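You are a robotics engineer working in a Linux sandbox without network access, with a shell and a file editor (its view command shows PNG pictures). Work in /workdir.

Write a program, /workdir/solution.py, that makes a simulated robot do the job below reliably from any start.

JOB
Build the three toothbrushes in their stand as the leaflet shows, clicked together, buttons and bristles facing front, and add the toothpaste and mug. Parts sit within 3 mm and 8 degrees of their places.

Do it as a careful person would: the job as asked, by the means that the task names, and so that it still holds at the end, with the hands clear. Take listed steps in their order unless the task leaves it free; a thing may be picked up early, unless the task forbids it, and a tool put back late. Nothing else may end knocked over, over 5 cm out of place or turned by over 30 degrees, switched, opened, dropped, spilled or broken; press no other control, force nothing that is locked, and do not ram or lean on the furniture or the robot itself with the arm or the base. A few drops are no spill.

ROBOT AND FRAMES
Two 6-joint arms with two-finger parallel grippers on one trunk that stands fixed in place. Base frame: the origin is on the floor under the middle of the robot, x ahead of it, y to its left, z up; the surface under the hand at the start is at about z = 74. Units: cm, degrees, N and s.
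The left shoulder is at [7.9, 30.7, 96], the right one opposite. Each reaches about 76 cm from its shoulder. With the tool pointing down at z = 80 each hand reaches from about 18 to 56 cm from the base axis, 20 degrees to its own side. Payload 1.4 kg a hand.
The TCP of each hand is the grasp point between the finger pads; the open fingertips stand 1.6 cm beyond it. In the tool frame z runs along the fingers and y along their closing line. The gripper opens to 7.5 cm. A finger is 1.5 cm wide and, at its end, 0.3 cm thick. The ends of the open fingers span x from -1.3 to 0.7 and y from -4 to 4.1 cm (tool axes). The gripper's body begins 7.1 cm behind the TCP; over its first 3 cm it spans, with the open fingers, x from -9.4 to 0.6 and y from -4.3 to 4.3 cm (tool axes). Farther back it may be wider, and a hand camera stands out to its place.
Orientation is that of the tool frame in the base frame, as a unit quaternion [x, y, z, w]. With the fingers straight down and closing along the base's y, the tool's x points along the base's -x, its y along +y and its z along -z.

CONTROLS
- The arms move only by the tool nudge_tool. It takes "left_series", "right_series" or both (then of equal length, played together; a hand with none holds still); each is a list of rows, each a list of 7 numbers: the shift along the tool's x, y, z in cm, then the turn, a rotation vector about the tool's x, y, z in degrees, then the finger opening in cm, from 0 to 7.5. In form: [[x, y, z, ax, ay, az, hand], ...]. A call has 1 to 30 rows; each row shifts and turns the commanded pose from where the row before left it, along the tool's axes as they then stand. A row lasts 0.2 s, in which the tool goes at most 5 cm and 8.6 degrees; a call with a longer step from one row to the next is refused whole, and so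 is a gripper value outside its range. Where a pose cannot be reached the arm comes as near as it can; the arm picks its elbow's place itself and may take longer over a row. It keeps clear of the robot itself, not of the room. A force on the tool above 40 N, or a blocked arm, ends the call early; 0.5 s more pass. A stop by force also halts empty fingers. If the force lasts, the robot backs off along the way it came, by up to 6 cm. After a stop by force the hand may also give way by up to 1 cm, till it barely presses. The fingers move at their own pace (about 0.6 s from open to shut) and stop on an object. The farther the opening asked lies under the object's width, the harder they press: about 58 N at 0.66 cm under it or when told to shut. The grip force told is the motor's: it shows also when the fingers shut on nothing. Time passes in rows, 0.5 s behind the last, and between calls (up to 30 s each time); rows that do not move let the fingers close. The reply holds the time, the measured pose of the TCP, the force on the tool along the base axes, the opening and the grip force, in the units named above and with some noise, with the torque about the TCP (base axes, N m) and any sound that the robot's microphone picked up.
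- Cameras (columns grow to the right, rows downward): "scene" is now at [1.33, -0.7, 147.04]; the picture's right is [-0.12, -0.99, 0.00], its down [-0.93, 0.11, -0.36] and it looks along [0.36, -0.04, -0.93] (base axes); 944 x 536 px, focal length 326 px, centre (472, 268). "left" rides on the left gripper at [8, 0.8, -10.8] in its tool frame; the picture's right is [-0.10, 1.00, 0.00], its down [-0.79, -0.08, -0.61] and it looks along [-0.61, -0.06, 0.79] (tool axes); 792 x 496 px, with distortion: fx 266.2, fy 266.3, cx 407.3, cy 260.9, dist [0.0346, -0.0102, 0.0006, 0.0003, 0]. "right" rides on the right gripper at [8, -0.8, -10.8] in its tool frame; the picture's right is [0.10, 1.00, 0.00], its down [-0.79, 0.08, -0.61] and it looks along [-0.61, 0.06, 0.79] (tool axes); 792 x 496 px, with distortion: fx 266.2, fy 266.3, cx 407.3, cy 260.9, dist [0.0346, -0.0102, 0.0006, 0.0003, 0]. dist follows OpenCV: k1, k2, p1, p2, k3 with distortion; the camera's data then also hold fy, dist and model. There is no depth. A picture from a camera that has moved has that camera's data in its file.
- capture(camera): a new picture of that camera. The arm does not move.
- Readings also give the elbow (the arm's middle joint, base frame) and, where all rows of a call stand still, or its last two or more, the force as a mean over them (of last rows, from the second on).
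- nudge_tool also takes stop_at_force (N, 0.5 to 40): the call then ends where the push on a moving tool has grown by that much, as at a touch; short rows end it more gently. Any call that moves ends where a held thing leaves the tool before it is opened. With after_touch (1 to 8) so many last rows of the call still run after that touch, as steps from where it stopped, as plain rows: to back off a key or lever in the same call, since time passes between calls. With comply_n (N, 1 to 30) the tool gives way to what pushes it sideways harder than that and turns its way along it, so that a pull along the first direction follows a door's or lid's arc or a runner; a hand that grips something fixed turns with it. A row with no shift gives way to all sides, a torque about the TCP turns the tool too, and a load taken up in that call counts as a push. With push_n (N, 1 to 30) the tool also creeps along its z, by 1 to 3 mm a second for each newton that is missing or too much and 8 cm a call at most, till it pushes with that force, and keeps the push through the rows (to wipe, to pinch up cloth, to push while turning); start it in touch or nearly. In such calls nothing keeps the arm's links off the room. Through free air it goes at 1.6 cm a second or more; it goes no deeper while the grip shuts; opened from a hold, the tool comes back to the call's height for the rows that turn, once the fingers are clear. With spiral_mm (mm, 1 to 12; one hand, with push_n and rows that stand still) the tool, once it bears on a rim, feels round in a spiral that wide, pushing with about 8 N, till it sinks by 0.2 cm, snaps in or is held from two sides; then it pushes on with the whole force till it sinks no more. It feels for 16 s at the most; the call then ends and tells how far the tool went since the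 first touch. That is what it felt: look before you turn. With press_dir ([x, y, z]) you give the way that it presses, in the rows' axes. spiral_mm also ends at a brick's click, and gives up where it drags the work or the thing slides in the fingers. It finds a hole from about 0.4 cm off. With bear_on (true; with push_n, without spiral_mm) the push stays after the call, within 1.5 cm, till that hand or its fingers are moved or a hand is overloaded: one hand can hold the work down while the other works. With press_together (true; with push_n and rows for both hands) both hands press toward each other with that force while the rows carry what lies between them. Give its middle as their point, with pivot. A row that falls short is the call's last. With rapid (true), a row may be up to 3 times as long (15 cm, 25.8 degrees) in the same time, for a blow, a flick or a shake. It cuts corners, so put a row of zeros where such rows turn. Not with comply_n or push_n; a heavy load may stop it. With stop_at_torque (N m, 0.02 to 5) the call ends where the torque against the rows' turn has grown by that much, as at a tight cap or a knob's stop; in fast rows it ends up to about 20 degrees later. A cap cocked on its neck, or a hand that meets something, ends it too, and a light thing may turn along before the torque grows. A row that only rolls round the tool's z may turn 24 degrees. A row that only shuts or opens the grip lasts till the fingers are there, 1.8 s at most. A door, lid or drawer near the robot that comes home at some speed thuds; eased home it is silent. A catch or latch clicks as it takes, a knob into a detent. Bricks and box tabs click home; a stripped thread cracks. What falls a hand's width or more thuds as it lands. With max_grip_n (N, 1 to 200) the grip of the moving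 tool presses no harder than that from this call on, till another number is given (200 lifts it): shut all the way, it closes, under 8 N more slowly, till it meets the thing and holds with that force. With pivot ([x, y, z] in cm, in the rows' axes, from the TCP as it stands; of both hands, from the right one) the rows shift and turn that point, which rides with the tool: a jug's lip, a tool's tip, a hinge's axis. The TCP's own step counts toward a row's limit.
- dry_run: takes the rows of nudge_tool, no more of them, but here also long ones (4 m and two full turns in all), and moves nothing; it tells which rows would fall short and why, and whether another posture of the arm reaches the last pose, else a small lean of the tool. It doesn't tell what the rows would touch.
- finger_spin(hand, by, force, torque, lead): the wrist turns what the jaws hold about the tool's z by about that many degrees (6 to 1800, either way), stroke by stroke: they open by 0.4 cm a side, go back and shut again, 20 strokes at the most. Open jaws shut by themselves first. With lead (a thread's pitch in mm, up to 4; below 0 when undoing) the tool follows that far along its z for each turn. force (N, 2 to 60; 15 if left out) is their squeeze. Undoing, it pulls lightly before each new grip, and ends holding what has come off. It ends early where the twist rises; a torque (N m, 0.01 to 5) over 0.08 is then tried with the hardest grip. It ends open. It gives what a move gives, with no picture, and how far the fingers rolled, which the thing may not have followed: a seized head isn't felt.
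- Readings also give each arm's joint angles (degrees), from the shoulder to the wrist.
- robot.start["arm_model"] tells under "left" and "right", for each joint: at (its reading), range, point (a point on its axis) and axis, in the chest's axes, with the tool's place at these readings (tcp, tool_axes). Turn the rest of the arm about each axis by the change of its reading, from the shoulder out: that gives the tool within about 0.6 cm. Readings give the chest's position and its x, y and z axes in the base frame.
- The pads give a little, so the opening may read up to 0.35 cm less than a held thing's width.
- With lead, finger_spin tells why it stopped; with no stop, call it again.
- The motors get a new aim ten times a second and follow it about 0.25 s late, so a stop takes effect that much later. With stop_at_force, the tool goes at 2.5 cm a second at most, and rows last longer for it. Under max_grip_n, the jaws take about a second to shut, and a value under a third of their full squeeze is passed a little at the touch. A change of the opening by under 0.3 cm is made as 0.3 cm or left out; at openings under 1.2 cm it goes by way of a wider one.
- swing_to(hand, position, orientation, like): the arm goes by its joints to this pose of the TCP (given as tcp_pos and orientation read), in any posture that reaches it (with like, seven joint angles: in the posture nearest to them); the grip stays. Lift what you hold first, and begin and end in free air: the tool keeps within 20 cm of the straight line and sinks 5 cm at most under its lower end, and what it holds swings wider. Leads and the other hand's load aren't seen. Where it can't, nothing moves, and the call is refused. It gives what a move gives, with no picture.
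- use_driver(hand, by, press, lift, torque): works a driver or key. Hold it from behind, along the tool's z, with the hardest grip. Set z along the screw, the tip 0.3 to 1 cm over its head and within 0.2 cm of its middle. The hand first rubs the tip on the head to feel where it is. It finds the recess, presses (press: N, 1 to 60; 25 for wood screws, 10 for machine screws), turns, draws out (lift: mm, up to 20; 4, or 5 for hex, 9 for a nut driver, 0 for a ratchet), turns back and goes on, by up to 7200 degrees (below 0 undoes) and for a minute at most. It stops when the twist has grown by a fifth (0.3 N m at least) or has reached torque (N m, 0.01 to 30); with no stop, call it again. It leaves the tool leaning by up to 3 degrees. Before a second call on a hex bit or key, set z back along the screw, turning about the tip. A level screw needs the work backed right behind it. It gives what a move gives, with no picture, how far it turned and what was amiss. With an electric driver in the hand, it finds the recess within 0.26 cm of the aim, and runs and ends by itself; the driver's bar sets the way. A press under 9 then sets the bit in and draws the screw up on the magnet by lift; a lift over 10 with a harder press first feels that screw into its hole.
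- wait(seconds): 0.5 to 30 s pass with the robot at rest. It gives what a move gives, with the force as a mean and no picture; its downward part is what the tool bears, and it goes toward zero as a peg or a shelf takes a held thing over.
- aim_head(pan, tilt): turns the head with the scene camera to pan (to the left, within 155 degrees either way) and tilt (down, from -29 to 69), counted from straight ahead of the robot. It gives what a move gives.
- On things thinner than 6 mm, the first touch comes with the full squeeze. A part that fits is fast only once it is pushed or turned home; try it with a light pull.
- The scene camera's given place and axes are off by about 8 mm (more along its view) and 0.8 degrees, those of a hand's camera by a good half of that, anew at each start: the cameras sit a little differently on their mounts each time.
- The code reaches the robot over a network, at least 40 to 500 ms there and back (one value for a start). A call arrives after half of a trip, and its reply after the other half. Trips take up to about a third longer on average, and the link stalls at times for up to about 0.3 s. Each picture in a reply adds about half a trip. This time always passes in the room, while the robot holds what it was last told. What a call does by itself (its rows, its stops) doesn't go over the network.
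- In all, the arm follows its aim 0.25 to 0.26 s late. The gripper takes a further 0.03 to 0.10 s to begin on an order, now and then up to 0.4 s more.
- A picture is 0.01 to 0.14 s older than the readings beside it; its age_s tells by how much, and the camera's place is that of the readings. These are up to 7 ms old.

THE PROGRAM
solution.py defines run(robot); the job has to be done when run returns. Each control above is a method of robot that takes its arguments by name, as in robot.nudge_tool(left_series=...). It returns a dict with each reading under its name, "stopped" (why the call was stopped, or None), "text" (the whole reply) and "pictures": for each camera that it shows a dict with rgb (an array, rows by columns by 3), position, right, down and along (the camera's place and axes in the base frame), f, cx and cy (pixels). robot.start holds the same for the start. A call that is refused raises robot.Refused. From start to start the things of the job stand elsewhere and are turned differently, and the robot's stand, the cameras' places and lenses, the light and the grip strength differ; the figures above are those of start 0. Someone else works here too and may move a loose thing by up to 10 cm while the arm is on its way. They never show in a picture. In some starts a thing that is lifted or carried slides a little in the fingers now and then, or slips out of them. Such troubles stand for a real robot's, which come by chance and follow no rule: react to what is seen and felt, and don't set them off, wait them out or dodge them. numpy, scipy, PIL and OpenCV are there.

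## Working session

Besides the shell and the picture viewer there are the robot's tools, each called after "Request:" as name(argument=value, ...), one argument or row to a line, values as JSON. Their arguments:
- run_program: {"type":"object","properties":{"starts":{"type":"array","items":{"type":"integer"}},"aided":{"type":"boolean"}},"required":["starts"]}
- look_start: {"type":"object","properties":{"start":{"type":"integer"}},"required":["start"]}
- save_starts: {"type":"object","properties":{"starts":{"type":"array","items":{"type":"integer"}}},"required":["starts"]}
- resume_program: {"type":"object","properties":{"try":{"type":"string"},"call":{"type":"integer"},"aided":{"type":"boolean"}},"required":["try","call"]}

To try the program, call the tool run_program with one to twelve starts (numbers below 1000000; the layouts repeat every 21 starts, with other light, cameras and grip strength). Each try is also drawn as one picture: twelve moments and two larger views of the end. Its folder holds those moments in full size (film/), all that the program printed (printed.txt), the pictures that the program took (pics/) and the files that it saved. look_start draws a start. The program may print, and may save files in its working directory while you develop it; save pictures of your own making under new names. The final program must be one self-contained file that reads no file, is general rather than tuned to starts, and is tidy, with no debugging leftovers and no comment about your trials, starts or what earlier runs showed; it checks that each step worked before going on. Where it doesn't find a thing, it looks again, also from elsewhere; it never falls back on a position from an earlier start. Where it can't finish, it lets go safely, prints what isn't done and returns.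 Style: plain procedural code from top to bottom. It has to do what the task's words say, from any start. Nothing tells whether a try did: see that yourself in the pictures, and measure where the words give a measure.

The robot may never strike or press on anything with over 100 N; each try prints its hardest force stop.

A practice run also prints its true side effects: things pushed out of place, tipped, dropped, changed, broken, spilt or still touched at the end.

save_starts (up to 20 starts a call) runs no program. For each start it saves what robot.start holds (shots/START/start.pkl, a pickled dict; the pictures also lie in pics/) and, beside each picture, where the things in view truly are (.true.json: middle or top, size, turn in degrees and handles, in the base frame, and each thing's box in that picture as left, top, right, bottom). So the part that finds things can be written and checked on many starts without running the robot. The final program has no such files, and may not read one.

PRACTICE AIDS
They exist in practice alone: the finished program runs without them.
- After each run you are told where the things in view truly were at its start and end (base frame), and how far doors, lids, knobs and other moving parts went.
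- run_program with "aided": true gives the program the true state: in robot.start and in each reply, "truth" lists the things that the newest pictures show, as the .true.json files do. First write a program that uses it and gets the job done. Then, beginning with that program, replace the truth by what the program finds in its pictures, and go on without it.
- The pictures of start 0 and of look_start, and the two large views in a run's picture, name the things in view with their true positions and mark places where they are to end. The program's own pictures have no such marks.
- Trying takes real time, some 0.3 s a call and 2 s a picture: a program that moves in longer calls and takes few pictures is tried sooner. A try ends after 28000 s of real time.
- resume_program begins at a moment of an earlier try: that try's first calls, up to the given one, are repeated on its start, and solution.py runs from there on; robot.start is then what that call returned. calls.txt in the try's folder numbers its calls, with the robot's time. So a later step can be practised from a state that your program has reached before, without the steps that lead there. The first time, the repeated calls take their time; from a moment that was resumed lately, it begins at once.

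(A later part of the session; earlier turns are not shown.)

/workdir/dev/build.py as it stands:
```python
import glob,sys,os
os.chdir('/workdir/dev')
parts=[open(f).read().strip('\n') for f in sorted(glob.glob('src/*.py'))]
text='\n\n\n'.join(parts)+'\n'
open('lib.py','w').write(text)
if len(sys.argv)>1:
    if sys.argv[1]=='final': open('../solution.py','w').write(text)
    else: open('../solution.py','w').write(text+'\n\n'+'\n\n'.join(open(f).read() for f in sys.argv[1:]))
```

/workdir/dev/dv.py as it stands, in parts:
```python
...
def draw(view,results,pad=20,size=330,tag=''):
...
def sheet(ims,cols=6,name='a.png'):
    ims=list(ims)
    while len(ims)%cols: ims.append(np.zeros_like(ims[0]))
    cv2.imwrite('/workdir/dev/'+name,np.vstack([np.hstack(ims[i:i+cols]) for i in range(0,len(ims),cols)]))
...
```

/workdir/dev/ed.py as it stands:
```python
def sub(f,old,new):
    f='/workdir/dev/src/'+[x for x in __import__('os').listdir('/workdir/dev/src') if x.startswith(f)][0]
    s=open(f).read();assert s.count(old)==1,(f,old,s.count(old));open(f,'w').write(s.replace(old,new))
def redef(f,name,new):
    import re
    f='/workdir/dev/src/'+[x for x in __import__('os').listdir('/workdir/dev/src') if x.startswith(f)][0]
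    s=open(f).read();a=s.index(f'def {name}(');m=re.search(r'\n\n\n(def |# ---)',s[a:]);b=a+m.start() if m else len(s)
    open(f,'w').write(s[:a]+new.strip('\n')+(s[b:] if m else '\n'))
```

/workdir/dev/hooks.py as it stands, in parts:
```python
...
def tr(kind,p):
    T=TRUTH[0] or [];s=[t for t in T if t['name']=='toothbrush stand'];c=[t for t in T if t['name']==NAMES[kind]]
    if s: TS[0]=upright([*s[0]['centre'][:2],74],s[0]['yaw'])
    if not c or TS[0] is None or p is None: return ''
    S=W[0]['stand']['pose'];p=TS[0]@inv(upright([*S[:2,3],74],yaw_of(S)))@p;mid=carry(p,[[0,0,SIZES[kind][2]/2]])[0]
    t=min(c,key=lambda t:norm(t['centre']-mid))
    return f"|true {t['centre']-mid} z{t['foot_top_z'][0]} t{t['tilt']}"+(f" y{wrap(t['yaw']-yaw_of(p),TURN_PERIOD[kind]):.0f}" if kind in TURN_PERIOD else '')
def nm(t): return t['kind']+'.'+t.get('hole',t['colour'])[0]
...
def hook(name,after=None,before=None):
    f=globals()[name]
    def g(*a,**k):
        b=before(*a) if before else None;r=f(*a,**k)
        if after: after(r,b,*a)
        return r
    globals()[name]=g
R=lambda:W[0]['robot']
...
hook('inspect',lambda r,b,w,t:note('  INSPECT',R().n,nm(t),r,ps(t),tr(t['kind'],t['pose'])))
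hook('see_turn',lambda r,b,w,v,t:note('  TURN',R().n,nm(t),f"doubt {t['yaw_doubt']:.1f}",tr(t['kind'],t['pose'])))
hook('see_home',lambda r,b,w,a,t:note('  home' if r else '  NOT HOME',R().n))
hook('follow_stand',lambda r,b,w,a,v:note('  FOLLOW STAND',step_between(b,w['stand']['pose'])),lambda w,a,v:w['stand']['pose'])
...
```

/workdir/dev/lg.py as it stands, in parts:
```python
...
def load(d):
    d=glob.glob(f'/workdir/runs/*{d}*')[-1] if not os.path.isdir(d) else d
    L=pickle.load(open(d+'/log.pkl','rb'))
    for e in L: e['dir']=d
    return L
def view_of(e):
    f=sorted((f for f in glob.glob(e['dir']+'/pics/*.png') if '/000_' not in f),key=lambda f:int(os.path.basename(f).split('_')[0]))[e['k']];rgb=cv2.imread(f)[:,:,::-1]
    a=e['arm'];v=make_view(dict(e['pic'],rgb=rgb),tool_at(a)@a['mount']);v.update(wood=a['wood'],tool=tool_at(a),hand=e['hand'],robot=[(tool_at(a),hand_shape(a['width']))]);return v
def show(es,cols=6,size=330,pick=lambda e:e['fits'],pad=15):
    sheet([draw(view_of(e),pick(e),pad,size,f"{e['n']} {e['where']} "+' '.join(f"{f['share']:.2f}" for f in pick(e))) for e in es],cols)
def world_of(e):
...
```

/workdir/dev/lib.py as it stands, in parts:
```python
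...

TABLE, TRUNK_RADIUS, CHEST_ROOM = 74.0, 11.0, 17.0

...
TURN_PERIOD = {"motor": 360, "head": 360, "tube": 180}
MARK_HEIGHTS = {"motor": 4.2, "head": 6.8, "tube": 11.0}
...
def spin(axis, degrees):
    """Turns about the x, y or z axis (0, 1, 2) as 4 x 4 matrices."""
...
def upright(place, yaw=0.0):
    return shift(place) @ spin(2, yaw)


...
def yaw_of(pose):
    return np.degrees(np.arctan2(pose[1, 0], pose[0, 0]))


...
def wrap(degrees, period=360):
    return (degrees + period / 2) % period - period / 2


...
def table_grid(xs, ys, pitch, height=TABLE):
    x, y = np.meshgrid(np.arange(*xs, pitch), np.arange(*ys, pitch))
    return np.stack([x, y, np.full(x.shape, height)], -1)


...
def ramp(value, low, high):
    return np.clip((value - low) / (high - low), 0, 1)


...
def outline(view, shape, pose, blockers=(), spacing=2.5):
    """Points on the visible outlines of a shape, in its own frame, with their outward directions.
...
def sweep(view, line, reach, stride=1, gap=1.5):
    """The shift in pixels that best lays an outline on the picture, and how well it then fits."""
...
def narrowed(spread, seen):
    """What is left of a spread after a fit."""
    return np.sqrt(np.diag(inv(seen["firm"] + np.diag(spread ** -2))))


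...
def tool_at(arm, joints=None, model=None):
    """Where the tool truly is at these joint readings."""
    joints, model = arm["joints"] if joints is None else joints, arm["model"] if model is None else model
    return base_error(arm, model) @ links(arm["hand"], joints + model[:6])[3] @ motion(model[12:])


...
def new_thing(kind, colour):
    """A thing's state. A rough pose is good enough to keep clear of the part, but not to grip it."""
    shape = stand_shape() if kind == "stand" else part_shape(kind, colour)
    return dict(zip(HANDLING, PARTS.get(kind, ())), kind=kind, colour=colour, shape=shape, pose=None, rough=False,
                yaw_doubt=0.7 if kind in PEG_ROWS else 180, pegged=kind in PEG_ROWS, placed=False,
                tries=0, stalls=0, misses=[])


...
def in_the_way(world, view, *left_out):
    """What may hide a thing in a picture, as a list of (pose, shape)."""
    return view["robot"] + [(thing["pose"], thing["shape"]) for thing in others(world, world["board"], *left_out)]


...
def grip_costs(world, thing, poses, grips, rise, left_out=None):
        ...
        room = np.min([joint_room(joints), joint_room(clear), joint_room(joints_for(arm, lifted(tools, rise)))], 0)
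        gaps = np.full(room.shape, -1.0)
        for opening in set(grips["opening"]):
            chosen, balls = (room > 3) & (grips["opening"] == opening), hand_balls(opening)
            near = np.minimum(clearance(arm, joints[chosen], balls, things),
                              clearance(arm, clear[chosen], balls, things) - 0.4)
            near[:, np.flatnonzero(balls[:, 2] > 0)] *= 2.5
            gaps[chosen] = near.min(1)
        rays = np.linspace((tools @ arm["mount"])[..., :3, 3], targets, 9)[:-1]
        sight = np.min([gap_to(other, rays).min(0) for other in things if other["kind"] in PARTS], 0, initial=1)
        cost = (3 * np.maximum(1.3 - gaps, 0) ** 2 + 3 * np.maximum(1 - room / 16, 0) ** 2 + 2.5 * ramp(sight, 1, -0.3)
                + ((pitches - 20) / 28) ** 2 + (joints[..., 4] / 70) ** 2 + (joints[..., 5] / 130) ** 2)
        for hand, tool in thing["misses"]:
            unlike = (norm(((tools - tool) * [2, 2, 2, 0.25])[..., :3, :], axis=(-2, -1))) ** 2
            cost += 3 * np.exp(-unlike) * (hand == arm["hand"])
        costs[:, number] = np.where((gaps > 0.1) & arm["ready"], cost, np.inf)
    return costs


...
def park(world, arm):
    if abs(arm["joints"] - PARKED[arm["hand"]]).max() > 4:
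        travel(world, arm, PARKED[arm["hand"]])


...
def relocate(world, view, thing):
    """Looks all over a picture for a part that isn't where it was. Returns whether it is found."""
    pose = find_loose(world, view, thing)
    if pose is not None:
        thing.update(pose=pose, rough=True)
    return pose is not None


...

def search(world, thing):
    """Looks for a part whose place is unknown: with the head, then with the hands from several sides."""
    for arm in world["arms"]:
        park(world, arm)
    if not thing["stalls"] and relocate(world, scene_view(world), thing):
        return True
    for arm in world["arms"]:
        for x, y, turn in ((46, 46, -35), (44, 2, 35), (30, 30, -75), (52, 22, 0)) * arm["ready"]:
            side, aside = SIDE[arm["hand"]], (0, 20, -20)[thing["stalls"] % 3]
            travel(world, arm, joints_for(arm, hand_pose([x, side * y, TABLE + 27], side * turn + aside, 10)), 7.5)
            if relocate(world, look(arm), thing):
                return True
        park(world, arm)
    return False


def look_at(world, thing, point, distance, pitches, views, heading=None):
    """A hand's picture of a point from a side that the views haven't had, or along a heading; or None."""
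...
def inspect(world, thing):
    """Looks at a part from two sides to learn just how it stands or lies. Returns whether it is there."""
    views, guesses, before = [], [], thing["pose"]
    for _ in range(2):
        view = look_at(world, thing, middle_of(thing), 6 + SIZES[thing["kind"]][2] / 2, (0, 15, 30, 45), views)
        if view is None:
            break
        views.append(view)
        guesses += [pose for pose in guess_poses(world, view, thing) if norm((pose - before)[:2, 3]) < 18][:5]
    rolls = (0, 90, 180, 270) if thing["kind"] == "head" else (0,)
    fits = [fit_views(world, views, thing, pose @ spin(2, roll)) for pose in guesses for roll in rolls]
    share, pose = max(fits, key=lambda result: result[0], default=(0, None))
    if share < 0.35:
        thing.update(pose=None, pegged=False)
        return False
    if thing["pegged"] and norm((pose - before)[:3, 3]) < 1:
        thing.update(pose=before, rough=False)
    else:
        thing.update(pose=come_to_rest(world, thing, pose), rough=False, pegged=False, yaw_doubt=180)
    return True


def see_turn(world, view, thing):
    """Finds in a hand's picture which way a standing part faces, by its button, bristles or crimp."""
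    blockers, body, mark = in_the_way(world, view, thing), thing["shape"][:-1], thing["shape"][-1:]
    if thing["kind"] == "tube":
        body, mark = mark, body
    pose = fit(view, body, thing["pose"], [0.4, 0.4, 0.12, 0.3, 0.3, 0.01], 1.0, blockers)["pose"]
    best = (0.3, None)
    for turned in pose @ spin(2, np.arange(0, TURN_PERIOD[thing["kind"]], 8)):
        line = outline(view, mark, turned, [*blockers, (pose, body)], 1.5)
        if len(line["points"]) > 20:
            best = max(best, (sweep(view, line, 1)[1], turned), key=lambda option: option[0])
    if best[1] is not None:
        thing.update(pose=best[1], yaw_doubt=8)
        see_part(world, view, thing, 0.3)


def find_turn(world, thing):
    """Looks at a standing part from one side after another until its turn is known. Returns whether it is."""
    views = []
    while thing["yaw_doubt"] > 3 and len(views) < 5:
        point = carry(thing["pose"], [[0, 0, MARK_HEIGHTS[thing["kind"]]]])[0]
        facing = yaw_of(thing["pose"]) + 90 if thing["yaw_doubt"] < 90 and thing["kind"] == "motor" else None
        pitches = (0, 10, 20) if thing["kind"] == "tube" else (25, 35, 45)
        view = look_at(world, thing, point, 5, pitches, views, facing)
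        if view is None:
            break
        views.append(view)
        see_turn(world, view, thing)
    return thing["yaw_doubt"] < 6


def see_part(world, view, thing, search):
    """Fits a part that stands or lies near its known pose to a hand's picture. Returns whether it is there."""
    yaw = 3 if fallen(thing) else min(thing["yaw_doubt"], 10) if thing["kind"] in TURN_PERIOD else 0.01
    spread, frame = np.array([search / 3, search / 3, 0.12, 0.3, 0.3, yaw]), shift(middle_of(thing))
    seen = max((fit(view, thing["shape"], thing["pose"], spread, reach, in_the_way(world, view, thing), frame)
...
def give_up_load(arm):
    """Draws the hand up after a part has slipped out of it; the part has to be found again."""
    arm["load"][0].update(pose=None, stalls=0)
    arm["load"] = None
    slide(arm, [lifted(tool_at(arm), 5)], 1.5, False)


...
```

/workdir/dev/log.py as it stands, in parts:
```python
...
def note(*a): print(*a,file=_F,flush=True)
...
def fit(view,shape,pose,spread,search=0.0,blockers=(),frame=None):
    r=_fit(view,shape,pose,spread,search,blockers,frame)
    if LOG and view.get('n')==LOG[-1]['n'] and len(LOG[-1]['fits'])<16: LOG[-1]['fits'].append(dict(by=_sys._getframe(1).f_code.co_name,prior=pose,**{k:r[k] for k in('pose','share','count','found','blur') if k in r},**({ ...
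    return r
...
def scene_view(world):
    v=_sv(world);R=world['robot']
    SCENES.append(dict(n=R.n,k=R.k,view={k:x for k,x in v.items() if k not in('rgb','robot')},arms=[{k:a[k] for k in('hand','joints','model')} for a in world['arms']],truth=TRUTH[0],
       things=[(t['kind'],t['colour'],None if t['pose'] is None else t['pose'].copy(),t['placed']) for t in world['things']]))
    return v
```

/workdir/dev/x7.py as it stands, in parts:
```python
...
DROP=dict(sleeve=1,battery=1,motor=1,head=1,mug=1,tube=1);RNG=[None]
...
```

Request:
run_program(
  starts=[66,68],
  aided=true,
)

```text
start 66: the program ran to its end; ended at 1997 s after 833 calls; force stops 1, the hardest at 40 N; side effects: tooth beaker is still touched; picture: runs/023_start66/film.png
truly, at the start (base frame, cm): toothbrush stand middle [46.8, -2.4, 75.4], turned -83.0 degrees; battery sleeve middle [61.3, 13.0, 76.4], turned 161.0 degrees; toothbrush battery middle [25.5, 11.6, 76.5], turned -44.0 degrees; battery sleeve middle [49.6, 40.8, 76.4], turned 60.0 degrees; toothbrush battery middle [31.3, 24.9, 76.5], turned 168.0 degrees; battery sleeve middle [56.8, 28.7, 76.4], turned 133.0 degrees; toothbrush battery middle [55.8, 6.1, 76.5], turned 105.0 degrees; toothpaste tube middle [35.7, 43.3, 80.3], turned -147.0 degrees; tooth mug middle [47.3, 25.1, 78.2], turned 7.0 degrees; motor unit middle [47.0, -36.3, 80.0], turned -92.0 degrees; brush head middle [39.6, -42.5, 78.5], turned -92.0 degrees; motor unit middle [46.8, -42.8, 80.0], turned -92.0 degrees; brush head middle [40.1, -29.5, 78.5], turned -92.0 degrees; motor unit middle [47.3, -29.8, 80.0], turned -92.0 degrees; brush head middle [39.8, -36.0, 78.5], turned -92.0 degrees; peg board middle [43.5, -36.2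, 75.3], turned -92.0 degrees
truly, at the end (base frame, cm): toothbrush stand middle [46.8, -2.4, 75.4], turned -84.0 degrees; battery sleeve middle [45.7, 11.0, 77.2], turned 171.0 degrees; toothbrush battery middle [45.7, 11.1, 77.7], turned 30.0 degrees; battery sleeve middle [46.4, 4.7, 77.2], turned 22.0 degrees; battery sleeve middle [47.1, -1.5, 77.2], turned 20.0 degrees; toothpaste tube middle [46.4, -6.7, 78.7], turned -165.0 degrees; tooth mug middle [19.5, -21.6, 77.9], turned -65.0 degrees; motor unit middle [46.8, -16.6, 77.5], turned -49.0 degrees; brush head middle [39.4, -42.6, 78.5], turned -92.0 degrees; motor unit middle [46.4, 4.7, 84.0], turned -84.0 degrees; brush head middle [46.2, 4.7, 91.1], turned -85.0 degrees; motor unit middle [47.1, -1.5, 84.0], turned -86.0 degrees; brush head middle [46.9, -1.5, 91.1], turned -86.0 degrees; peg board middle [43.3, -36.2, 75.3], turned -92.0 degrees
Not in place: teal motor, teal head, mug, tube

start 68: the program ran to its end; ended at 1026 s after 461 calls; force stops 0; side effects: none; picture: runs/023_start68/film.png
truly, at the start (base frame, cm): toothbrush stand middle [49.5, 0.7, 75.4], turned -88.0 degrees; battery sleeve middle [60.0, -1.1, 76.4], turned -179.0 degrees; toothbrush battery middle [30.5, -10.9, 76.5], turned 177.0 degrees; battery sleeve middle [36.1, 27.2, 76.4], turned 102.0 degrees; toothbrush battery middle [41.9, 8.4, 76.5], turned 19.0 degrees; battery sleeve middle [41.5, 12.9, 76.4], turned 28.0 degrees; toothbrush battery middle [52.8, 36.1, 76.5], turned 44.0 degrees; toothpaste tube middle [70.9, 22.1, 80.3], turned -45.0 degrees; tooth mug middle [43.7, 27.0, 78.2], turned 41.0 degrees; motor unit middle [56.3, -38.4, 80.0], turned -103.0 degrees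; brush head middle [47.8, -43.1, 78.5], turned -103.0 degrees; motor unit middle [54.8, -44.7, 80.0], turned -103.0 degrees; brush head middle [50.7, -30.4, 78.5], turned -103.0 degrees; motor unit middle [57.8, -32.1, 80.0], turned -103.0 degrees; brush head middle [49.3, -36.8, 78.5], turned -103.0 degrees; cell block middle [36.0, 12.0, 74.9], turned -90.0 degrees
truly, at the end (base frame, cm): toothbrush stand middle [49.5, 0.7, 75.4], turned -88.0 degrees; battery sleeve middle [49.5, 14.2, 77.2], turned -101.0 degrees; battery sleeve middle [49.7, 7.9, 77.2], turned 78.0 degrees; toothbrush battery middle [49.5, 14.2, 77.7], turned -16.0 degrees; battery sleeve middle [49.8, 1.6, 77.2], turned 21.0 degrees; toothpaste tube middle [70.9, 22.1, 80.3], turned -45.0 degrees; tooth mug middle [50.0, -11.9, 79.0], turned -18.0 degrees; motor unit middle [60.5, 0.8, 75.2], turned -122.0 degrees; brush head middle [47.3, -42.9, 78.5], turned -102.0 degrees; motor unit middle [49.7, 7.9, 84.0], turned -89.0 degrees; brush head middle [51.8, 0.3, 80.5], turned -87.0 degrees; motor unit middle [49.8, 1.6, 84.0], turned -87.0 degrees; brush head middle [49.6, 1.6, 91.1], turned -89.0 degrees
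Not in place: teal motor, teal head, purple head, tube
```

```bash
cd /workdir/runs; cat > /workdir/dev/n.sh <<'E'
#!/bin/bash
grep -E "^==|TEXT|GONE|RELOC|FAILED|SEARCH|real|None|DROP|INSP|TURN|STALL|NOT HOME|FOLLOW|Error" /workdir/runs/*$1*/notes.txt | grep -v "heard: snap'\]" | cut -c1-${2:-150}
E
chmod +x /workdir/dev/n.sh; /workdir/dev/n.sh 023_start68
```

```text
== sleeve.t right head 29 pitch 37 cost 0.7   call 35
  DROPPED sleeve.t row 4 at [56.19  5.11 84.48]
  LOAD GONE 49 0.0
  SEARCH sleeve.t
  RELOCATE 53 sleeve.t True [62.88  4.07 75.2 ] tilt 90 to -8 |true [-0.07 -0.04 -0.  ] z73.5 t90
  INSPECT 59 sleeve.t True [62.93  3.89 75.2 ] tilt 90 to -7 |true [-0.12  0.14  0.  ] z73.5 t90
== sleeve.t left head -7 pitch 30 cost 17.0 FALLEN rel 120 level 1.1 open 4.4 relay [36.8  -9.92] tilt 90 call 60
  INSPECT 83 sleeve.t True [ 37.97 -12.17  75.2 ] tilt 90 to -60 |true [ 0.19 -0.03  0.  ] z73.5 t90
== sleeve.t right head -60 pitch -38 cost 8.0 FALLEN rel 52 level 3.1 open 4.4 relay [ 56. -24.] tilt 0 call 84
== sleeve.t right head 15 pitch 37 cost 0.7   call 101
== sleeve.p left head 4 pitch 20 cost 0.0   call 120
== sleeve.o right head 43 pitch 20 cost 0.1   call 140
== battery.t left head -31 pitch 20 cost 0.0   call 163
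  DROPPED battery.t row 7 at [49.27 14.03 87.82]
  LOAD GONE 174 0.0
  SEARCH battery.t
  RELOCATE 178 battery.t True [37.9   2.51 74.7 ] tilt 90 to 61 |true [-0.1   0.09  0.  ] z73.9 t90
  INSPECT 184 battery.t True [37.89  2.99 74.56] tilt 101 to 56 |true [-0.09 -0.39  0.14] z73.9 t90
== battery.t left head -124 pitch -4 cost 21.3 FALLEN rel 105 level 1.2 open 2.4 relay [38.63 39.63] tilt 90 call 185
  INSPECT 207 battery.t True [38.15 42.21 74.7 ] tilt 89 to 106 |true [-0.04 -0.11  0.  ] z74.0 t90
== battery.t left head 106 pitch -32 cost 7.9 FALLEN rel 57 level 4.4 open 3.4 relay [56. 42.] tilt 0 call 208
== battery.t left head 15 pitch 20 cost 0.0   call 229
== battery.p left head -58 pitch 20 cost 0.0   call 248
== battery.o left head 14 pitch 20 cost 0.0   call 267
== motor.t right head 2 pitch 50 cost 3.0   call 286
   # 296 TEXT ['heard: thud']
  DROPPED motor.t row 18 at [56.96 -4.55 94.05]
  LOAD GONE 297 0.0
  SEARCH motor.t
  RELOCATE 301 motor.t True [60.75  0.04 75.25] tilt 90 to 145 |true [-0.15  0.1  -0.05] z73.6 t91 y2
  INSPECT 307 motor.t True [60.74  0.07 75.25] tilt 91 to 145 |true [-0.15  0.07 -0.05] z73.6 t91 y3
  STALL motor.t 1
  STALL motor.t 2
== motor.p right head 17 pitch 30 cost 0.6   call 310
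   # 329 TEXT ['heard: snap', 'stopped in row 8 (right hand): the arm was blocked; the commanded pose is now the measured one']
== motor.o right head 2 pitch 30 cost 0.3   call 333
  STALL motor.t 3
  STALL motor.t 4
== head.p right head -13 pitch 44 cost 1.8   call 357
   # 366 TEXT ['heard: thud']
  DROPPED head.p row 14 at [52.27  0.2  97.69]
  LOAD GONE 367 0.0
  SEARCH head.p
  RELOCATE 371 head.p True [52.   -0.24 80.55] tilt 0 to -77 |true [-0.11 -0.1  -0.05] z76.8 t0 y64
  INSPECT 376 head.p True [52.   -0.61 80.55] tilt 0 to 0 |true [-0.11  0.27 -0.05] z76.8 t0 y3
  TURN 379 head.p doubt 3.8 |true [-0.24  0.04 -0.27] z76.8 t0 y3
  TURN 381 head.p doubt 3.8 |true [-0.24  0.04 -0.27] z76.8 t0 y3
  TURN 384 head.p doubt 3.8 |true [-0.24  0.04 -0.27] z76.8 t0 y3
  TURN 387 head.p doubt 3.7 |true [ 0.13  0.49 -0.11] z76.8 t0 y122
  TURN 389 head.p doubt 4.7 |true [-0.47  0.21 -0.3 ] z76.8 t0 y-3
  STALL head.p 1
== head.o right head -13 pitch 37 cost 0.9   call 391
  STALL head.p 2
  STALL head.p 3
  STALL head.p 4
== mug.y left head 3 pitch 37 cost 0.7   call 415
  DROPPED mug.y row 25 at [ 48.93 -11.71  91.43]
  LOAD GONE 426 0.0
  SEARCH mug.y
  RELOCATE 430 mug.y True [ 51.16 -11.93  78.25] tilt 0 to -83 |true [-2.2   0.49  2.85] z76.6 t2
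  INSPECT 435 mug.y True [ 49.01 -11.53  81.05] tilt 0 to 0 |true [-0.05  0.11  0.05] z76.6 t2
== mug.y right head 30 pitch 20 cost 0.0   call 436
  STALL tube.b 1
  STALL tube.b 2
  STALL tube.b 3
  STALL tube.b 4
real 904 cpu 115
```

```bash
/workdir/dev/n.sh 023_start66 140
```

```text
== sleeve.t left head -13 pitch 30 cost 0.3   call 35
  DROPPED sleeve.t row 5 at [52.93 10.66 84.21]
  LOAD GONE 50 0.0
  SEARCH sleeve.t
  RELOCATE 54 sleeve.t True [53.16 12.37 76.4 ] tilt 0 to 85 |true [ 0.14 -0.01 -0.  ] z74.0 t0
  INSPECT 59 sleeve.t True [53.16 12.49 76.4 ] tilt 0 to 0 |true [ 0.14 -0.13  0.  ] z74.0 t0
  GONE 60 mug.y
  GONE 62 mug.y
  RELOCATE 62 mug.y True [54.73 24.67 78.25] tilt 0 to 98 |true [ 0.18 -0.02 -0.05] z74.0 t0
  INSPECT 66 mug.y True [54.68 24.75 78.25] tilt 0 to 0 |true [ 0.23 -0.1  -0.05] z74.0 t0
== sleeve.t left head -15 pitch 20 cost 0.0   call 67
== sleeve.p left head 20 pitch 20 cost 0.0   call 88
== sleeve.o left head 60 pitch 20 cost 2.9   call 107
  RELOCATE 109 sleeve.o True [54.22 22.76 76.4 ] tilt 0 to 0 |true [3.19 6.19 0.  ] z74.0 t0
  TAKE FAILED width 4.23
  STALL sleeve.o 1
  INSPECT 114 sleeve.o True [57.02 28.99 76.4 ] tilt 0 to 0 |true [ 0.4  -0.04  0.  ] z74.0 t0
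== sleeve.o left head 45 pitch 10 cost 5.1   call 115
  RELOCATE 117 sleeve.o False [57.02 28.99 76.4 ] tilt 0 to 0 |true [ 0.4  -0.04  0.  ] z74.0 t0
  TAKE FAILED width 4.23
  STALL sleeve.o 2
  INSPECT 122 sleeve.o True [57.2 29.2 76.4] tilt 0 to 0 |true [ 0.22 -0.25  0.  ] z74.0 t0
== sleeve.o left head 75 pitch 10 cost 5.3   call 123
  RELOCATE 125 sleeve.o False [57.2 29.2 76.4] tilt 0 to 0 |true [ 0.22 -0.25  0.  ] z74.0 t0
  TAKE FAILED width 4.23
  STALL sleeve.o 3
  INSPECT 130 sleeve.o True [57.22 29.2  76.4 ] tilt 0 to 0 |true [ 0.2  -0.25  0.  ] z74.0 t0
== sleeve.o left head 30 pitch 10 cost 7.0   call 131
  NOT HOME 152
  INSPECT 159 sleeve.o True [47.53 -1.2  77.2 ] tilt 0 to 0 |true [0.06 0.06 0.  ] z74.8 t0
== battery.t left head -2 pitch 20 cost 0.2   call 161
   # 164 TEXT ["left hand out of reach, approached as far as the arm can: row 5 (row 5: the arm would meet the robot's body; short by 0.6 cm
   # 167 TEXT ["left hand out of reach, approached as far as the arm can: row 1 (row 1: the arm would meet the robot's body; short by 0.4 cm
  TAKE FAILED width 3.19
  STALL battery.t 1
== battery.p left head -17 pitch 10 cost 0.3   call 169
  DROPPED battery.p row 4 at [36.95 20.86 83.2 ]
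  LOAD GONE 180 0.0
  SEARCH battery.p
  RELOCATE 184 battery.p True [37.18 21.45 76.45] tilt 0 to -118 |true [0.13 0.12 0.05] z74.0 t0
  INSPECT 190 battery.p True [36.97 21.65 76.45] tilt 0 to 0 |true [ 0.34 -0.09  0.05] z74.0 t0
== battery.p left head -15 pitch 20 cost 0.0   call 191
== battery.o left head -30 pitch 20 cost 0.0   call 211
== battery.t left head -92 pitch 20 cost 0.2   call 236
== motor.t right head 13 pitch 37 cost 3.0   call 255
   # 265 TEXT ['heard: thud']
  DROPPED motor.t row 15 at [ 50.78 -12.48  93.04]
  LOAD GONE 266 0.0
  SEARCH motor.t
  RELOCATE 270 motor.t True [ 47.23 -16.46  78.05] tilt 90 to -119 |true [ 0.04 -0.08 -0.55] z74.3 t73 y-22
  INSPECT 275 motor.t True [ 46.43 -15.52  76.45] tilt 70 to -124 |true [ 0.84 -1.02  1.05] z74.3 t73 y-18
  STALL motor.t 1
  STALL motor.t 2
== motor.p right head 13 pitch 30 cost 0.4   call 278
== motor.o right head 13 pitch 30 cost 0.3   call 299
  STALL motor.t 3
  STALL motor.t 4
== head.p right head -2 pitch 37 cost 1.0   call 321
  DROPPED head.p row 3 at [ 43.81 -25.89  82.62]
  LOAD GONE 331 0.0
  SEARCH head.p
  RELOCATE 335 head.p True [ 44.03 -25.6   77.75] tilt 0 to 75 |true [-0.27  0.16 -0.05] z74.0 t0 y-3
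  INSPECT 340 head.p True [ 44.   -25.44  77.75] tilt 0 to 0 |true [-0.24 -0.   -0.05] z74.0 t0 y-9
  TURN 343 head.p doubt 3.8 |true [-0.26  0.24 -0.05] z74.0 t0 y-0
  TURN 345 head.p doubt 3.8 |true [-0.19  0.05  0.11] z74.0 t0 y1
  TURN 348 head.p doubt 3.8 |true [-0.19  0.05  0.11] z74.0 t0 y1
  TURN 350 head.p doubt 3.8 |true [-0.19  0.05  0.11] z74.0 t0 y1
  TURN 352 head.p doubt 4.6 |true [-0.33  0.36  0.03] z74.0 t0 y2
== head.p right head -71 pitch 37 cost 1.6   call 353
== head.o right head -2 pitch 30 cost 0.3   call 374
== mug.y left head 0 pitch 37 cost 0.7   call 394
   # 406 TEXT ['heard: thud']
  DROPPED mug.y row 17 at [ 36.56   1.8  115.04]
  LOAD GONE 407 0.0
  SEARCH mug.y
  RELOCATE 411 mug.y True [ 47.47 -11.15  76.8 ] tilt 90 to 67 |true [-1.6   0.41  2.7 ] z76.2 t90
  INSPECT 416 mug.y True [ 45.86 -10.77  79.6 ] tilt 90 to -114 |true [ 0.02  0.03 -0.1 ] z76.2 t90
== mug.y right head 66 pitch 38 cost 8.2 FALLEN rel 52 level 4.5 open 7.3 relay [ 32. -24.] tilt 0 call 417
== mug.y right head -15 pitch 20 cost 0.1   call 434
  STALL mug.y 1
  TURN 498 tube.b doubt 2.5 |true [-0.36 -0.1   0.01] z74.0 t0 y3
  GONE 499 mug.y
  GONE 501 mug.y
  RELOCATE 501 mug.y True [ 29.94 -13.05  78.25] tilt 0 to 47 |true [ 0.13 -0.18 -0.05] z74.0 t0
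  INSPECT 506 mug.y True [ 29.83 -13.14  78.25] tilt 0 to 0 |true [ 0.24 -0.09 -0.05] z74.0 t0
== tube.b left head -59 pitch 44 cost 7.6   call 507
   # 518 TEXT ['heard: thud']
  DROPPED tube.b row 23 at [ 43.27  -3.06 103.03]
  LOAD GONE 519 0.0
  GONE 521 mug.y
  GONE 523 mug.y
  RELOCATE 523 mug.y True [ 19.9  -20.43  76.8 ] tilt 90 to 111 |true [ 0.59 -1.16  1.  ] z72.9 t12
   # 529 TEXT ["right hand out of reach, approached as far as the arm can: row 21 (row 21: the arm would meet the robot's body; short by 0.3
  INSPECT 530 mug.y False None 
  STALL mug.y 2
  SEARCH tube.b
  RELOCATE 534 tube.b True [35.66 -6.77 75.6 ] tilt 90 to -122 |true [ 0.11 -0.16 -0.3 ] z72.5 t95 y1
  INSPECT 540 tube.b True [35.69 -6.8  75.6 ] tilt 94 to -120 |true [ 0.07 -0.13 -0.3 ] z72.5 t95 y0
== tube.b right head 60 pitch 42 cost 8.7 FALLEN rel 52 level 4.1 open 5.2 relay [ 32. -24.] tilt 0 call 541
  TURN 559 tube.b doubt 2.4 |true [ 0.33 -0.12  0.02] z74.0 t0 y2
== tube.b right head 27 pitch 30 cost 1.4   call 560
  NOT HOME 584
  INSPECT 589 tube.b True [38.85 -8.32 75.6 ] tilt 94 to 87 |true [-0.06  0.03 -0.3 ] z72.5 t95 y-1
== tube.b left head -93 pitch 42 cost 9.2 FALLEN rel 52 level 4.1 open 5.2 relay [38. 24.] tilt 0 call 590
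  TURN 610 tube.b doubt 1.8 |true [-0.09 -0.09  0.01] z74.0 t0 y0
== tube.b right head 62 pitch 50 cost 5.1   call 611
  seat 0.00 None
  FOLLOW STAND [0. 0. 0. 0. 0. 0.]
  seat 0.00 None
  STALL tube.b 1
== tube.b right head 105 pitch 30 cost 1.2   call 669
  RELOCATE 672 tube.b True [37.01 -8.45 80.31] tilt 0 to 175 |true [-0.42  0.93 -0.01] z74.0 t0 y5
  TAKE FAILED width 3.19
  STALL tube.b 2
  SEARCH mug.y
   # 675 TEXT ['left hand out of reach, approached as far as the arm can: row 20 (row 20: joint 4 at its end (1 is at the shoulder); short b
  RELOCATE 676 mug.y False None 
   # 678 TEXT ['left hand out of reach, approached as far as the arm can: row 16 (row 16: joint 4 at its end (1 is at the shoulder); short b
  RELOCATE 679 mug.y False None 
  RELOCATE 682 mug.y False None 
   # 683 TEXT ['left hand out of reach, approached as far as the arm can: row 15 (row 15: joint 4 at its end (1 is at the shoulder); short b
  RELOCATE 684 mug.y False None 
   # 687 TEXT ['right hand out of reach, approached as far as the arm can: row 14 (row 14: joint 4 at its end (1 is at the shoulder); short 
  RELOCATE 688 mug.y False None 
   # 690 TEXT ['right hand out of reach, approached as far as the arm can: row 16 (row 16: joint 4 at its end (1 is at the shoulder); short 
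  RELOCATE 691 mug.y False None 
  RELOCATE 694 mug.y False None 
   # 695 TEXT ['right hand out of reach, approached as far as the arm can: row 14 (row 14: joint 4 at its end (1 is at the shoulder); short 
  RELOCATE 696 mug.y False None 
  STALL mug.y 3
  INSPECT 704 tube.b True [36.51 -7.45 80.3 ] tilt 0 to 0 |true [ 0.06 -0.07  0.  ] z74.0 t0 y7
  TURN 708 tube.b doubt 2.9 |true [ 0.02 -0.02 -0.02] z74.0 t0 y-1
== tube.b right head -53 pitch 30 cost 1.5   call 709
  NOT HOME 738
  INSPECT 743 tube.b True [40.06 -7.7  75.6 ] tilt 92 to 98 |true [ 0.01  0.14 -0.3 ] z72.5 t95 y-0
== tube.b right head 98 pitch -30 cost 10.9 FALLEN rel 62 level 5.7 open 4.2 relay [ 56. -24.] tilt 0 call 744
   # 748 TEXT ['stopped in row 7 (right hand): the force on the tool passed its limit at 40 N (the readings are from after the stop); the co
  TURN 769 tube.b doubt 1.9 |true [0.08 0.32 0.05] z74.0 t0 y1
== tube.b right head 72 pitch 30 cost 1.2   call 770
  NOT HOME 798
  INSPECT 803 tube.b True [46.86 -6.89 78.4 ] tilt 84 to 113 |true [0.21 0.44 0.3 ] z75.5 t87 y-5
  STALL tube.b 3
  SEARCH mug.y
   # 807 TEXT ['left hand out of reach, approached as far as the arm can: row 18 (row 18: joint 4 at its end (1 is at the shoulder); short b
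  RELOCATE 808 mug.y False None 
   # 810 TEXT ['left hand out of reach, approached as far as the arm can: row 16 (row 16: joint 4 at its end (1 is at the shoulder); short b
  RELOCATE 811 mug.y False None 
  RELOCATE 814 mug.y False None 
   # 815 TEXT ['left hand out of reach, approached as far as the arm can: row 15 (row 15: joint 4 at its end (1 is at the shoulder); short b
  RELOCATE 816 mug.y False None 
   # 819 TEXT ['right hand out of reach, approached as far as the arm can: row 18 (row 18: joint 4 at its end (1 is at the shoulder); short 
  RELOCATE 820 mug.y False None 
   # 822 TEXT ['right hand out of reach, approached as far as the arm can: row 15 (row 15: joint 4 at its end (1 is at the shoulder); short 
  RELOCATE 823 mug.y False None 
  RELOCATE 826 mug.y False None 
   # 827 TEXT ['right hand out of reach, approached as far as the arm can: row 14 (row 14: joint 4 at its end (1 is at the shoulder); short 
  RELOCATE 828 mug.y False None 
  STALL mug.y 4
  STALL tube.b 4
real 1908 cpu 176
```

```bash
cd /workdir/dev; cat > t50.py <<'E'
from lg import *
# t50.py run call call ... : whole hand pictures, small
L=load(sys.argv[1]);ims=[]
for n in map(int,sys.argv[2:]):
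    e=min(L,key=lambda e:abs(e['n']-n));im=np.ascontiguousarray(view_of(e)['rgb'][:,:,::-1].astype(np.uint8))
    im=cv2.resize(im[:330,130:680],None,fx=.9,fy=.9,interpolation=cv2.INTER_AREA);cv2.putText(im,f"{e['n']} {e['where']}",(3,13),0,.45,(255,255,0),1);ims.append(im)
sheet(ims,3)
E
python3 t50.py 023_start66 273 275 414 416 117 125 152 343 350; cp a.png b.png; python3 t50.py 023_start68 305 307 182 184 379 387
```

```text
(no output)
```

View /workdir/dev/b.png

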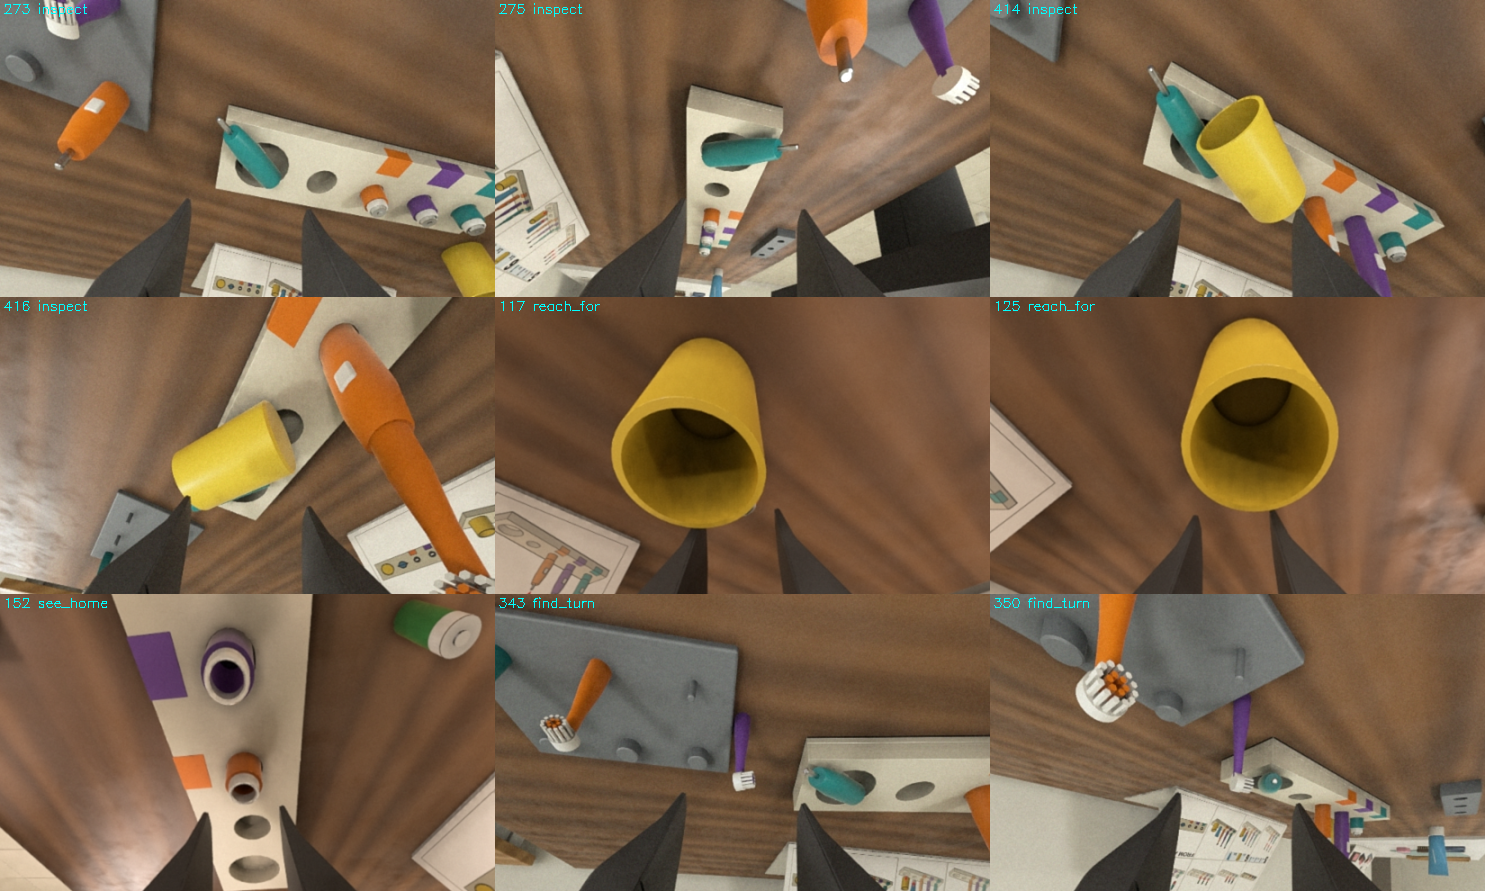

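View /workdir/dev/a.png

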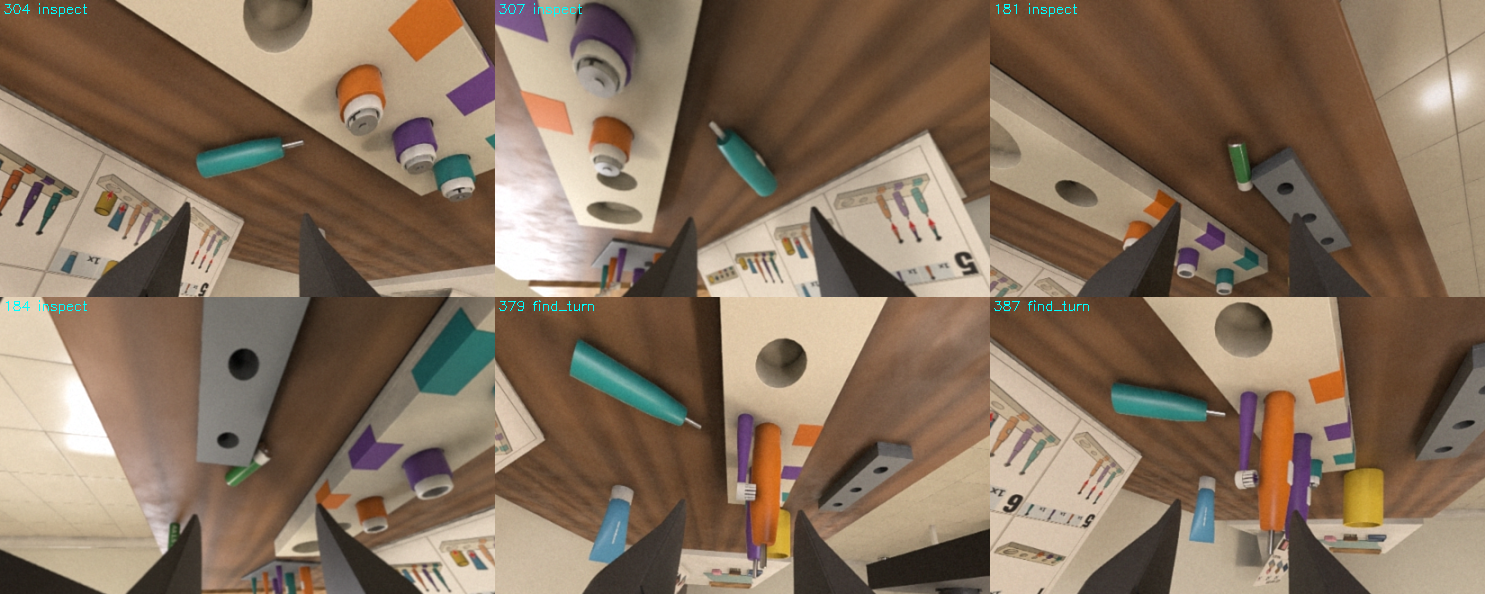

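```bash
cd /workdir/runs; grep -l "left the tool" */notes.txt */printed.txt 2>/dev/null; for d in 01[1-9]* 02*; do n=$(grep -c "^==" $d/notes.txt 2>/dev/null); echo -n "$d:$n "; done; echo; grep -B6 "left the tool" 01*/notes.txt | cut -c1-170 | head -40; grep -A12 "== battery.t left head -2" 023_start66/notes.txt | cut -c1-200 | head -9; grep -A9 "== sleeve.o left head 30" 023_start66/notes.txt | cut -c1-200
```

```text
014_start46/notes.txt
022_start53/notes.txt
011_start32:0 011_start34:0 011_start38:0 012_start24:10 012_start39:10 013_start24:0 013_start39:0 014_start44:33 014_start46:18 015_start46:0 016_start46:0 017_start44:0 017_start45:5 017_start46:5 017_start47:5 018_start47:0 019_start47:0 020_start47:0 021_start45:0 022_start53:17 022_start55:19 022_start56:14 022_start65:17 023_start66:30 023_start68:19 
014_start46/notes.txt-  seat 1.00 0.85 stand [-0.01  0.04 -0.08] base [-0.01  0.06] foot [-0.02 -0.2   0.95]
014_start46/notes.txt-  load 535 w 1.04 0.96 0.96 foot [-0.01 -0.   -0.04] rot [ 0.05 -0.01 -0.21] |true [ 0.75  0.02 -0.27] z89.7 t1 y1
014_start46/notes.txt-  seat 1.00 0.86 stand [-0.11 -0.13  0.02] base [0.03 0.08] foot [ 0.03 -0.1   0.68]
014_start46/notes.txt-  SINK 537 0.5 short [-0.19  0.27 -0.58]
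014_start46/notes.txt-   # 541 TEXT ['stopped in row 14 (left hand): the arm was blocked; the commanded pose is now the measured one'] stopped in row 14 (left hand): the 
014_start46/notes.txt-  PRESS False calls 4 foot [-0.2  -1.03 13.56]
014_start46/notes.txt:   # 543 TEXT ['stopped in row 24 (left hand): the held thing left the tool; the commanded pose is now the measured one'] stopped in row 24 (left ha
== battery.t left head -2 pitch 20 cost 0.2   call 161
  see 163 True 0.93 0.93 [-0.13  0.17  0.    0.  ] |true [0.17 0.06 0.05] z74.0 t0
   # 164 TEXT ["left hand out of reach, approached as far as the arm can: row 5 (row 5: the arm would meet the robot's body; short by 0.6 cm and 0.0 degrees)"]
  see 165 False 0.25 0.29 [ 0.  0.  0. -0.] |true [0.17 0.06 0.05] z74.0 t0
   # 167 TEXT ["left hand out of reach, approached as far as the arm can: row 1 (row 1: the arm would meet the robot's body; short by 0.4 cm and 1.0 degrees)"]
  TAKE FAILED width 3.19
  END False placed False
  STALL battery.t 1
== battery.p left head -17 pitch 10 cost 0.3   call 169
== sleeve.o left head 30 pitch 10 cost 7.0   call 131
  see 133 True 0.97 0.97 [ 0.04  0.   -0.02 -0.  ] |true [ 0.16 -0.26  0.02] z74.0 t0
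  see 135 True 0.83 0.83 [ 0.01  0.06 -0.06  0.  ] |true [ 0.14 -0.31  0.08] z74.0 t0
  see 137 True 0.90 0.90 [-0.04 -0.09  0.02  0.  ] |true [ 0.18 -0.22  0.05] z74.0 t0
  load 140 w 2.23 1.00 foot [-0.    0.01  0.  ] rot [ 0.38  0.05 -0.  ] |true [ 0.17 -0.1  -0.01] z76.3 t1
  load 144 w 2.23 0.94 foot [-0.   -0.02  0.  ] rot [-0.16  0.01  0.  ] |true [-0.1   0.19 -0.01] z78.9 t1
  seat 0.99 base [ 0.11 -0.08] foot [-0.06 -0.1   2.05]
  load 146 w 2.23 0.91 foot [-0.01 -0.01 -0.01] rot [-0.15  0.03  0.  ] |true [-0.06  0.12  0.08] z77.5 t0
  seat 0.99 base [ 0.03 -0.08] foot [-0.12  0.05  0.68]
  SINK 148 1.5 aim [-0.    0.05 -0.25] from [0.04 0.12 0.96] end [-0.03  0.01 -0.85] 
```

```bash
cd /workdir/dev; cat > e7.py <<'E'
from ed import *
sub('00','74.0, 11.0, 17.0','74.0, 11.0, 18.5')
sub('61','''        rays = np.linspace((tools @ arm["mount"])[..., :3, 3], targets, 9)[:-1]
''','''        rays = np.concatenate([np.linspace((poses[:, None] @ grips[name] @ arm["mount"])[..., :3, 3], targets, 8)[:-1]
                               for name in ("tool", "clear")])
''')
sub('61','2.5 * ramp(sight, 1, -0.3)','6 * ramp(sight, 1, -1) ** 2')
redef('75','search','''
def search(world, thing):
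    """Looks for a part whose place is unknown: with the head, then with the hands, place by place."""
    for arm in world["arms"]:
        park(world, arm)
    if relocate(world, scene_view(world), thing):
        return True
    places = table_grid((36, 61), (-45, 46), 22.0).reshape(-1, 3)
    for place in sorted(places, key=lambda place: norm(place - thing["last_seen"])):
        view = look_at(world, thing, place, 22, (0, 15, 30, 45), [], (0, 60, -60)[thing["stalls"] % 3])
        if view is not None and relocate(world, view, thing):
            return True
    return False
''')
sub('50','tries=0, stalls=0, misses=[])','last_seen=np.array([45, 0, TABLE]), tries=0, stalls=0, misses=[])')
sub('80','arm["load"][0].update(pose=None, stalls=0)','arm["load"][0].update(pose=None, last_seen=tool_at(arm)[:3, 3], stalls=0)')
sub('75','thing.update(pose=None, pegged=False)','thing.update(pose=None, last_seen=before[:3, 3], pegged=False)')
sub('75','(0, 15, 30, 45), views)','(0, 15, 30, 45, 55), views)')
redef('75','see_turn','''
def see_turn(world, view, thing):
    """Which way a standing part faces, by its button, bristles or crimp in a hand's picture.

    Returns the turn and its doubt, or None.
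    """
    blockers, body, mark = in_the_way(world, view, thing), thing["shape"][:-1], thing["shape"][-1:]
    if thing["kind"] == "tube":
        body, mark = mark, body
    pose = fit(view, body, thing["pose"], [0.4, 0.4, 0.12, 0.3, 0.3, 0.01], 1.0, blockers)["pose"]
    best = (0.3, None)
    for turned in pose @ spin(2, np.arange(0, TURN_PERIOD[thing["kind"]], 8)):
        line = outline(view, mark, turned, [*blockers, (pose, body)], 1.5)
        if len(line["points"]) > 20:
            best = max(best, (sweep(view, line, 1)[1], turned), key=lambda option: option[0])
    if best[1] is None:
        return None
    spread = np.array([0.1, 0.1, 0.12, 0.3, 0.3, 8])
    seen = fit(view, thing["shape"], best[1], spread, 0, blockers)
    return (yaw_of(seen["pose"]), 1 + 2 * narrowed(spread, seen)[5]) if seen["share"] > 0.55 else None
''')
redef('75','find_turn','''
def find_turn(world, thing):
    """Looks at a standing part from one side after another until its turn is known. Returns whether it is."""
    kind, place, views, readings = thing["kind"], thing["pose"][:3, 3], [], []
    while thing["yaw_doubt"] > 3 and len(views) < 6:
        facing = yaw_of(thing["pose"]) + 90 if readings and kind == "motor" else None
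        view = look_at(world, thing, place + [0, 0, MARK_HEIGHTS[kind]], 5,
                       (0, 15, 30, 45, 55) if kind == "tube" else (15, 25, 35, 45, 55), views, facing)
        if view is None:
            break
        views.append(view)
        readings += filter(None, [see_turn(world, view, thing)])
        for yaw, _ in readings:
            offsets, doubts = wrap(np.array(readings)[:, 0] - yaw, TURN_PERIOD[kind]), np.array(readings)[:, 1]
            weights = (abs(offsets) < 10) / doubts ** 2
            if weights.sum() ** -0.5 < thing["yaw_doubt"]:
                thing.update(pose=upright(place, yaw + offsets @ weights / weights.sum()), yaw_doubt=weights.sum() ** -0.5)
    return thing["yaw_doubt"] < 6
''')
s=open('hooks.py').read()
a=s.index("hook('see_turn'");b=s.index("hook('see_home'")
s=s[:a]+'''hook('see_turn',lambda r,b,w,v,t:note('  turn',R().n,nm(t),r and f"doubt {r[1]:.1f} "+tr(t['kind'],upright(t['pose'][:3,3],r[0]))))
hook('find_turn',lambda r,b,w,t:note('  TURN',R().n,nm(t),f"doubt {t['yaw_doubt']:.1f}",tr(t['kind'],t['pose'])))
'''+s[b:]
open('hooks.py','w').write(s)
E
python3 e7.py; python3 build.py log.py hooks.py; cat > t51.py <<'E'
# see_home benchmark + mug rim
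from lg import *
ims=[]
for d in ('023_start66','023_start68'):
    L=load(d)
    es=[e for e in L if e['where']=='see_home']
    for e in es:
        t=e['things'][e['extra']['cur']]
        print(d,e['n'],t[:2],[(round(f['share'],2),f['count']) for f in e['fits']])
        if e['fits']: ims.append(draw(view_of(e),e['fits'][-1:],15,250,f"{e['n']}"))
sheet(ims,6)
E
python3 t51.py
```

```text
023_start66 87 ('sleeve', 'teal') [(np.float64(0.79), np.int64(74)), (np.float64(0.79), np.int64(74))]
023_start66 106 ('sleeve', 'purple') [(np.float64(0.79), np.int64(77)), (np.float64(0.79), np.int64(77))]
023_start66 152 ('sleeve', 'orange') [(np.float64(0.73), np.int64(69)), (np.float64(0.73), np.int64(69))]
023_start66 210 ('battery', 'green') []
023_start66 235 ('battery', 'green') []
023_start66 254 ('battery', 'green') []
023_start66 584 ('tube', 'blue') [(np.float64(0.4), np.int64(39)), (np.float64(0.15), np.int64(24))]
023_start66 738 ('tube', 'blue') [(np.float64(0.4), np.int64(41)), (np.float64(0.16), np.int64(26))]
023_start66 798 ('tube', 'blue') [(np.float64(0.32), np.int64(49)), (np.float64(0.22), np.int64(29))]
023_start68 119 ('sleeve', 'teal') [(np.float64(0.9), np.int64(82)), (np.float64(0.9), np.int64(82))]
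023_start68 139 ('sleeve', 'purple') [(np.float64(0.76), np.int64(69)), (np.float64(0.76), np.int64(69))]
023_start68 162 ('sleeve', 'orange') [(np.float64(0.82), np.int64(73)), (np.float64(0.84), np.int64(74))]
023_start68 247 ('battery', 'green') []
023_start68 266 ('battery', 'green') []
023_start68 285 ('battery', 'green') []
023_start68 454 ('mug', 'yellow') [(np.float64(0.99), np.int64(93)), (np.float64(0.99), np.int64(93))]
```

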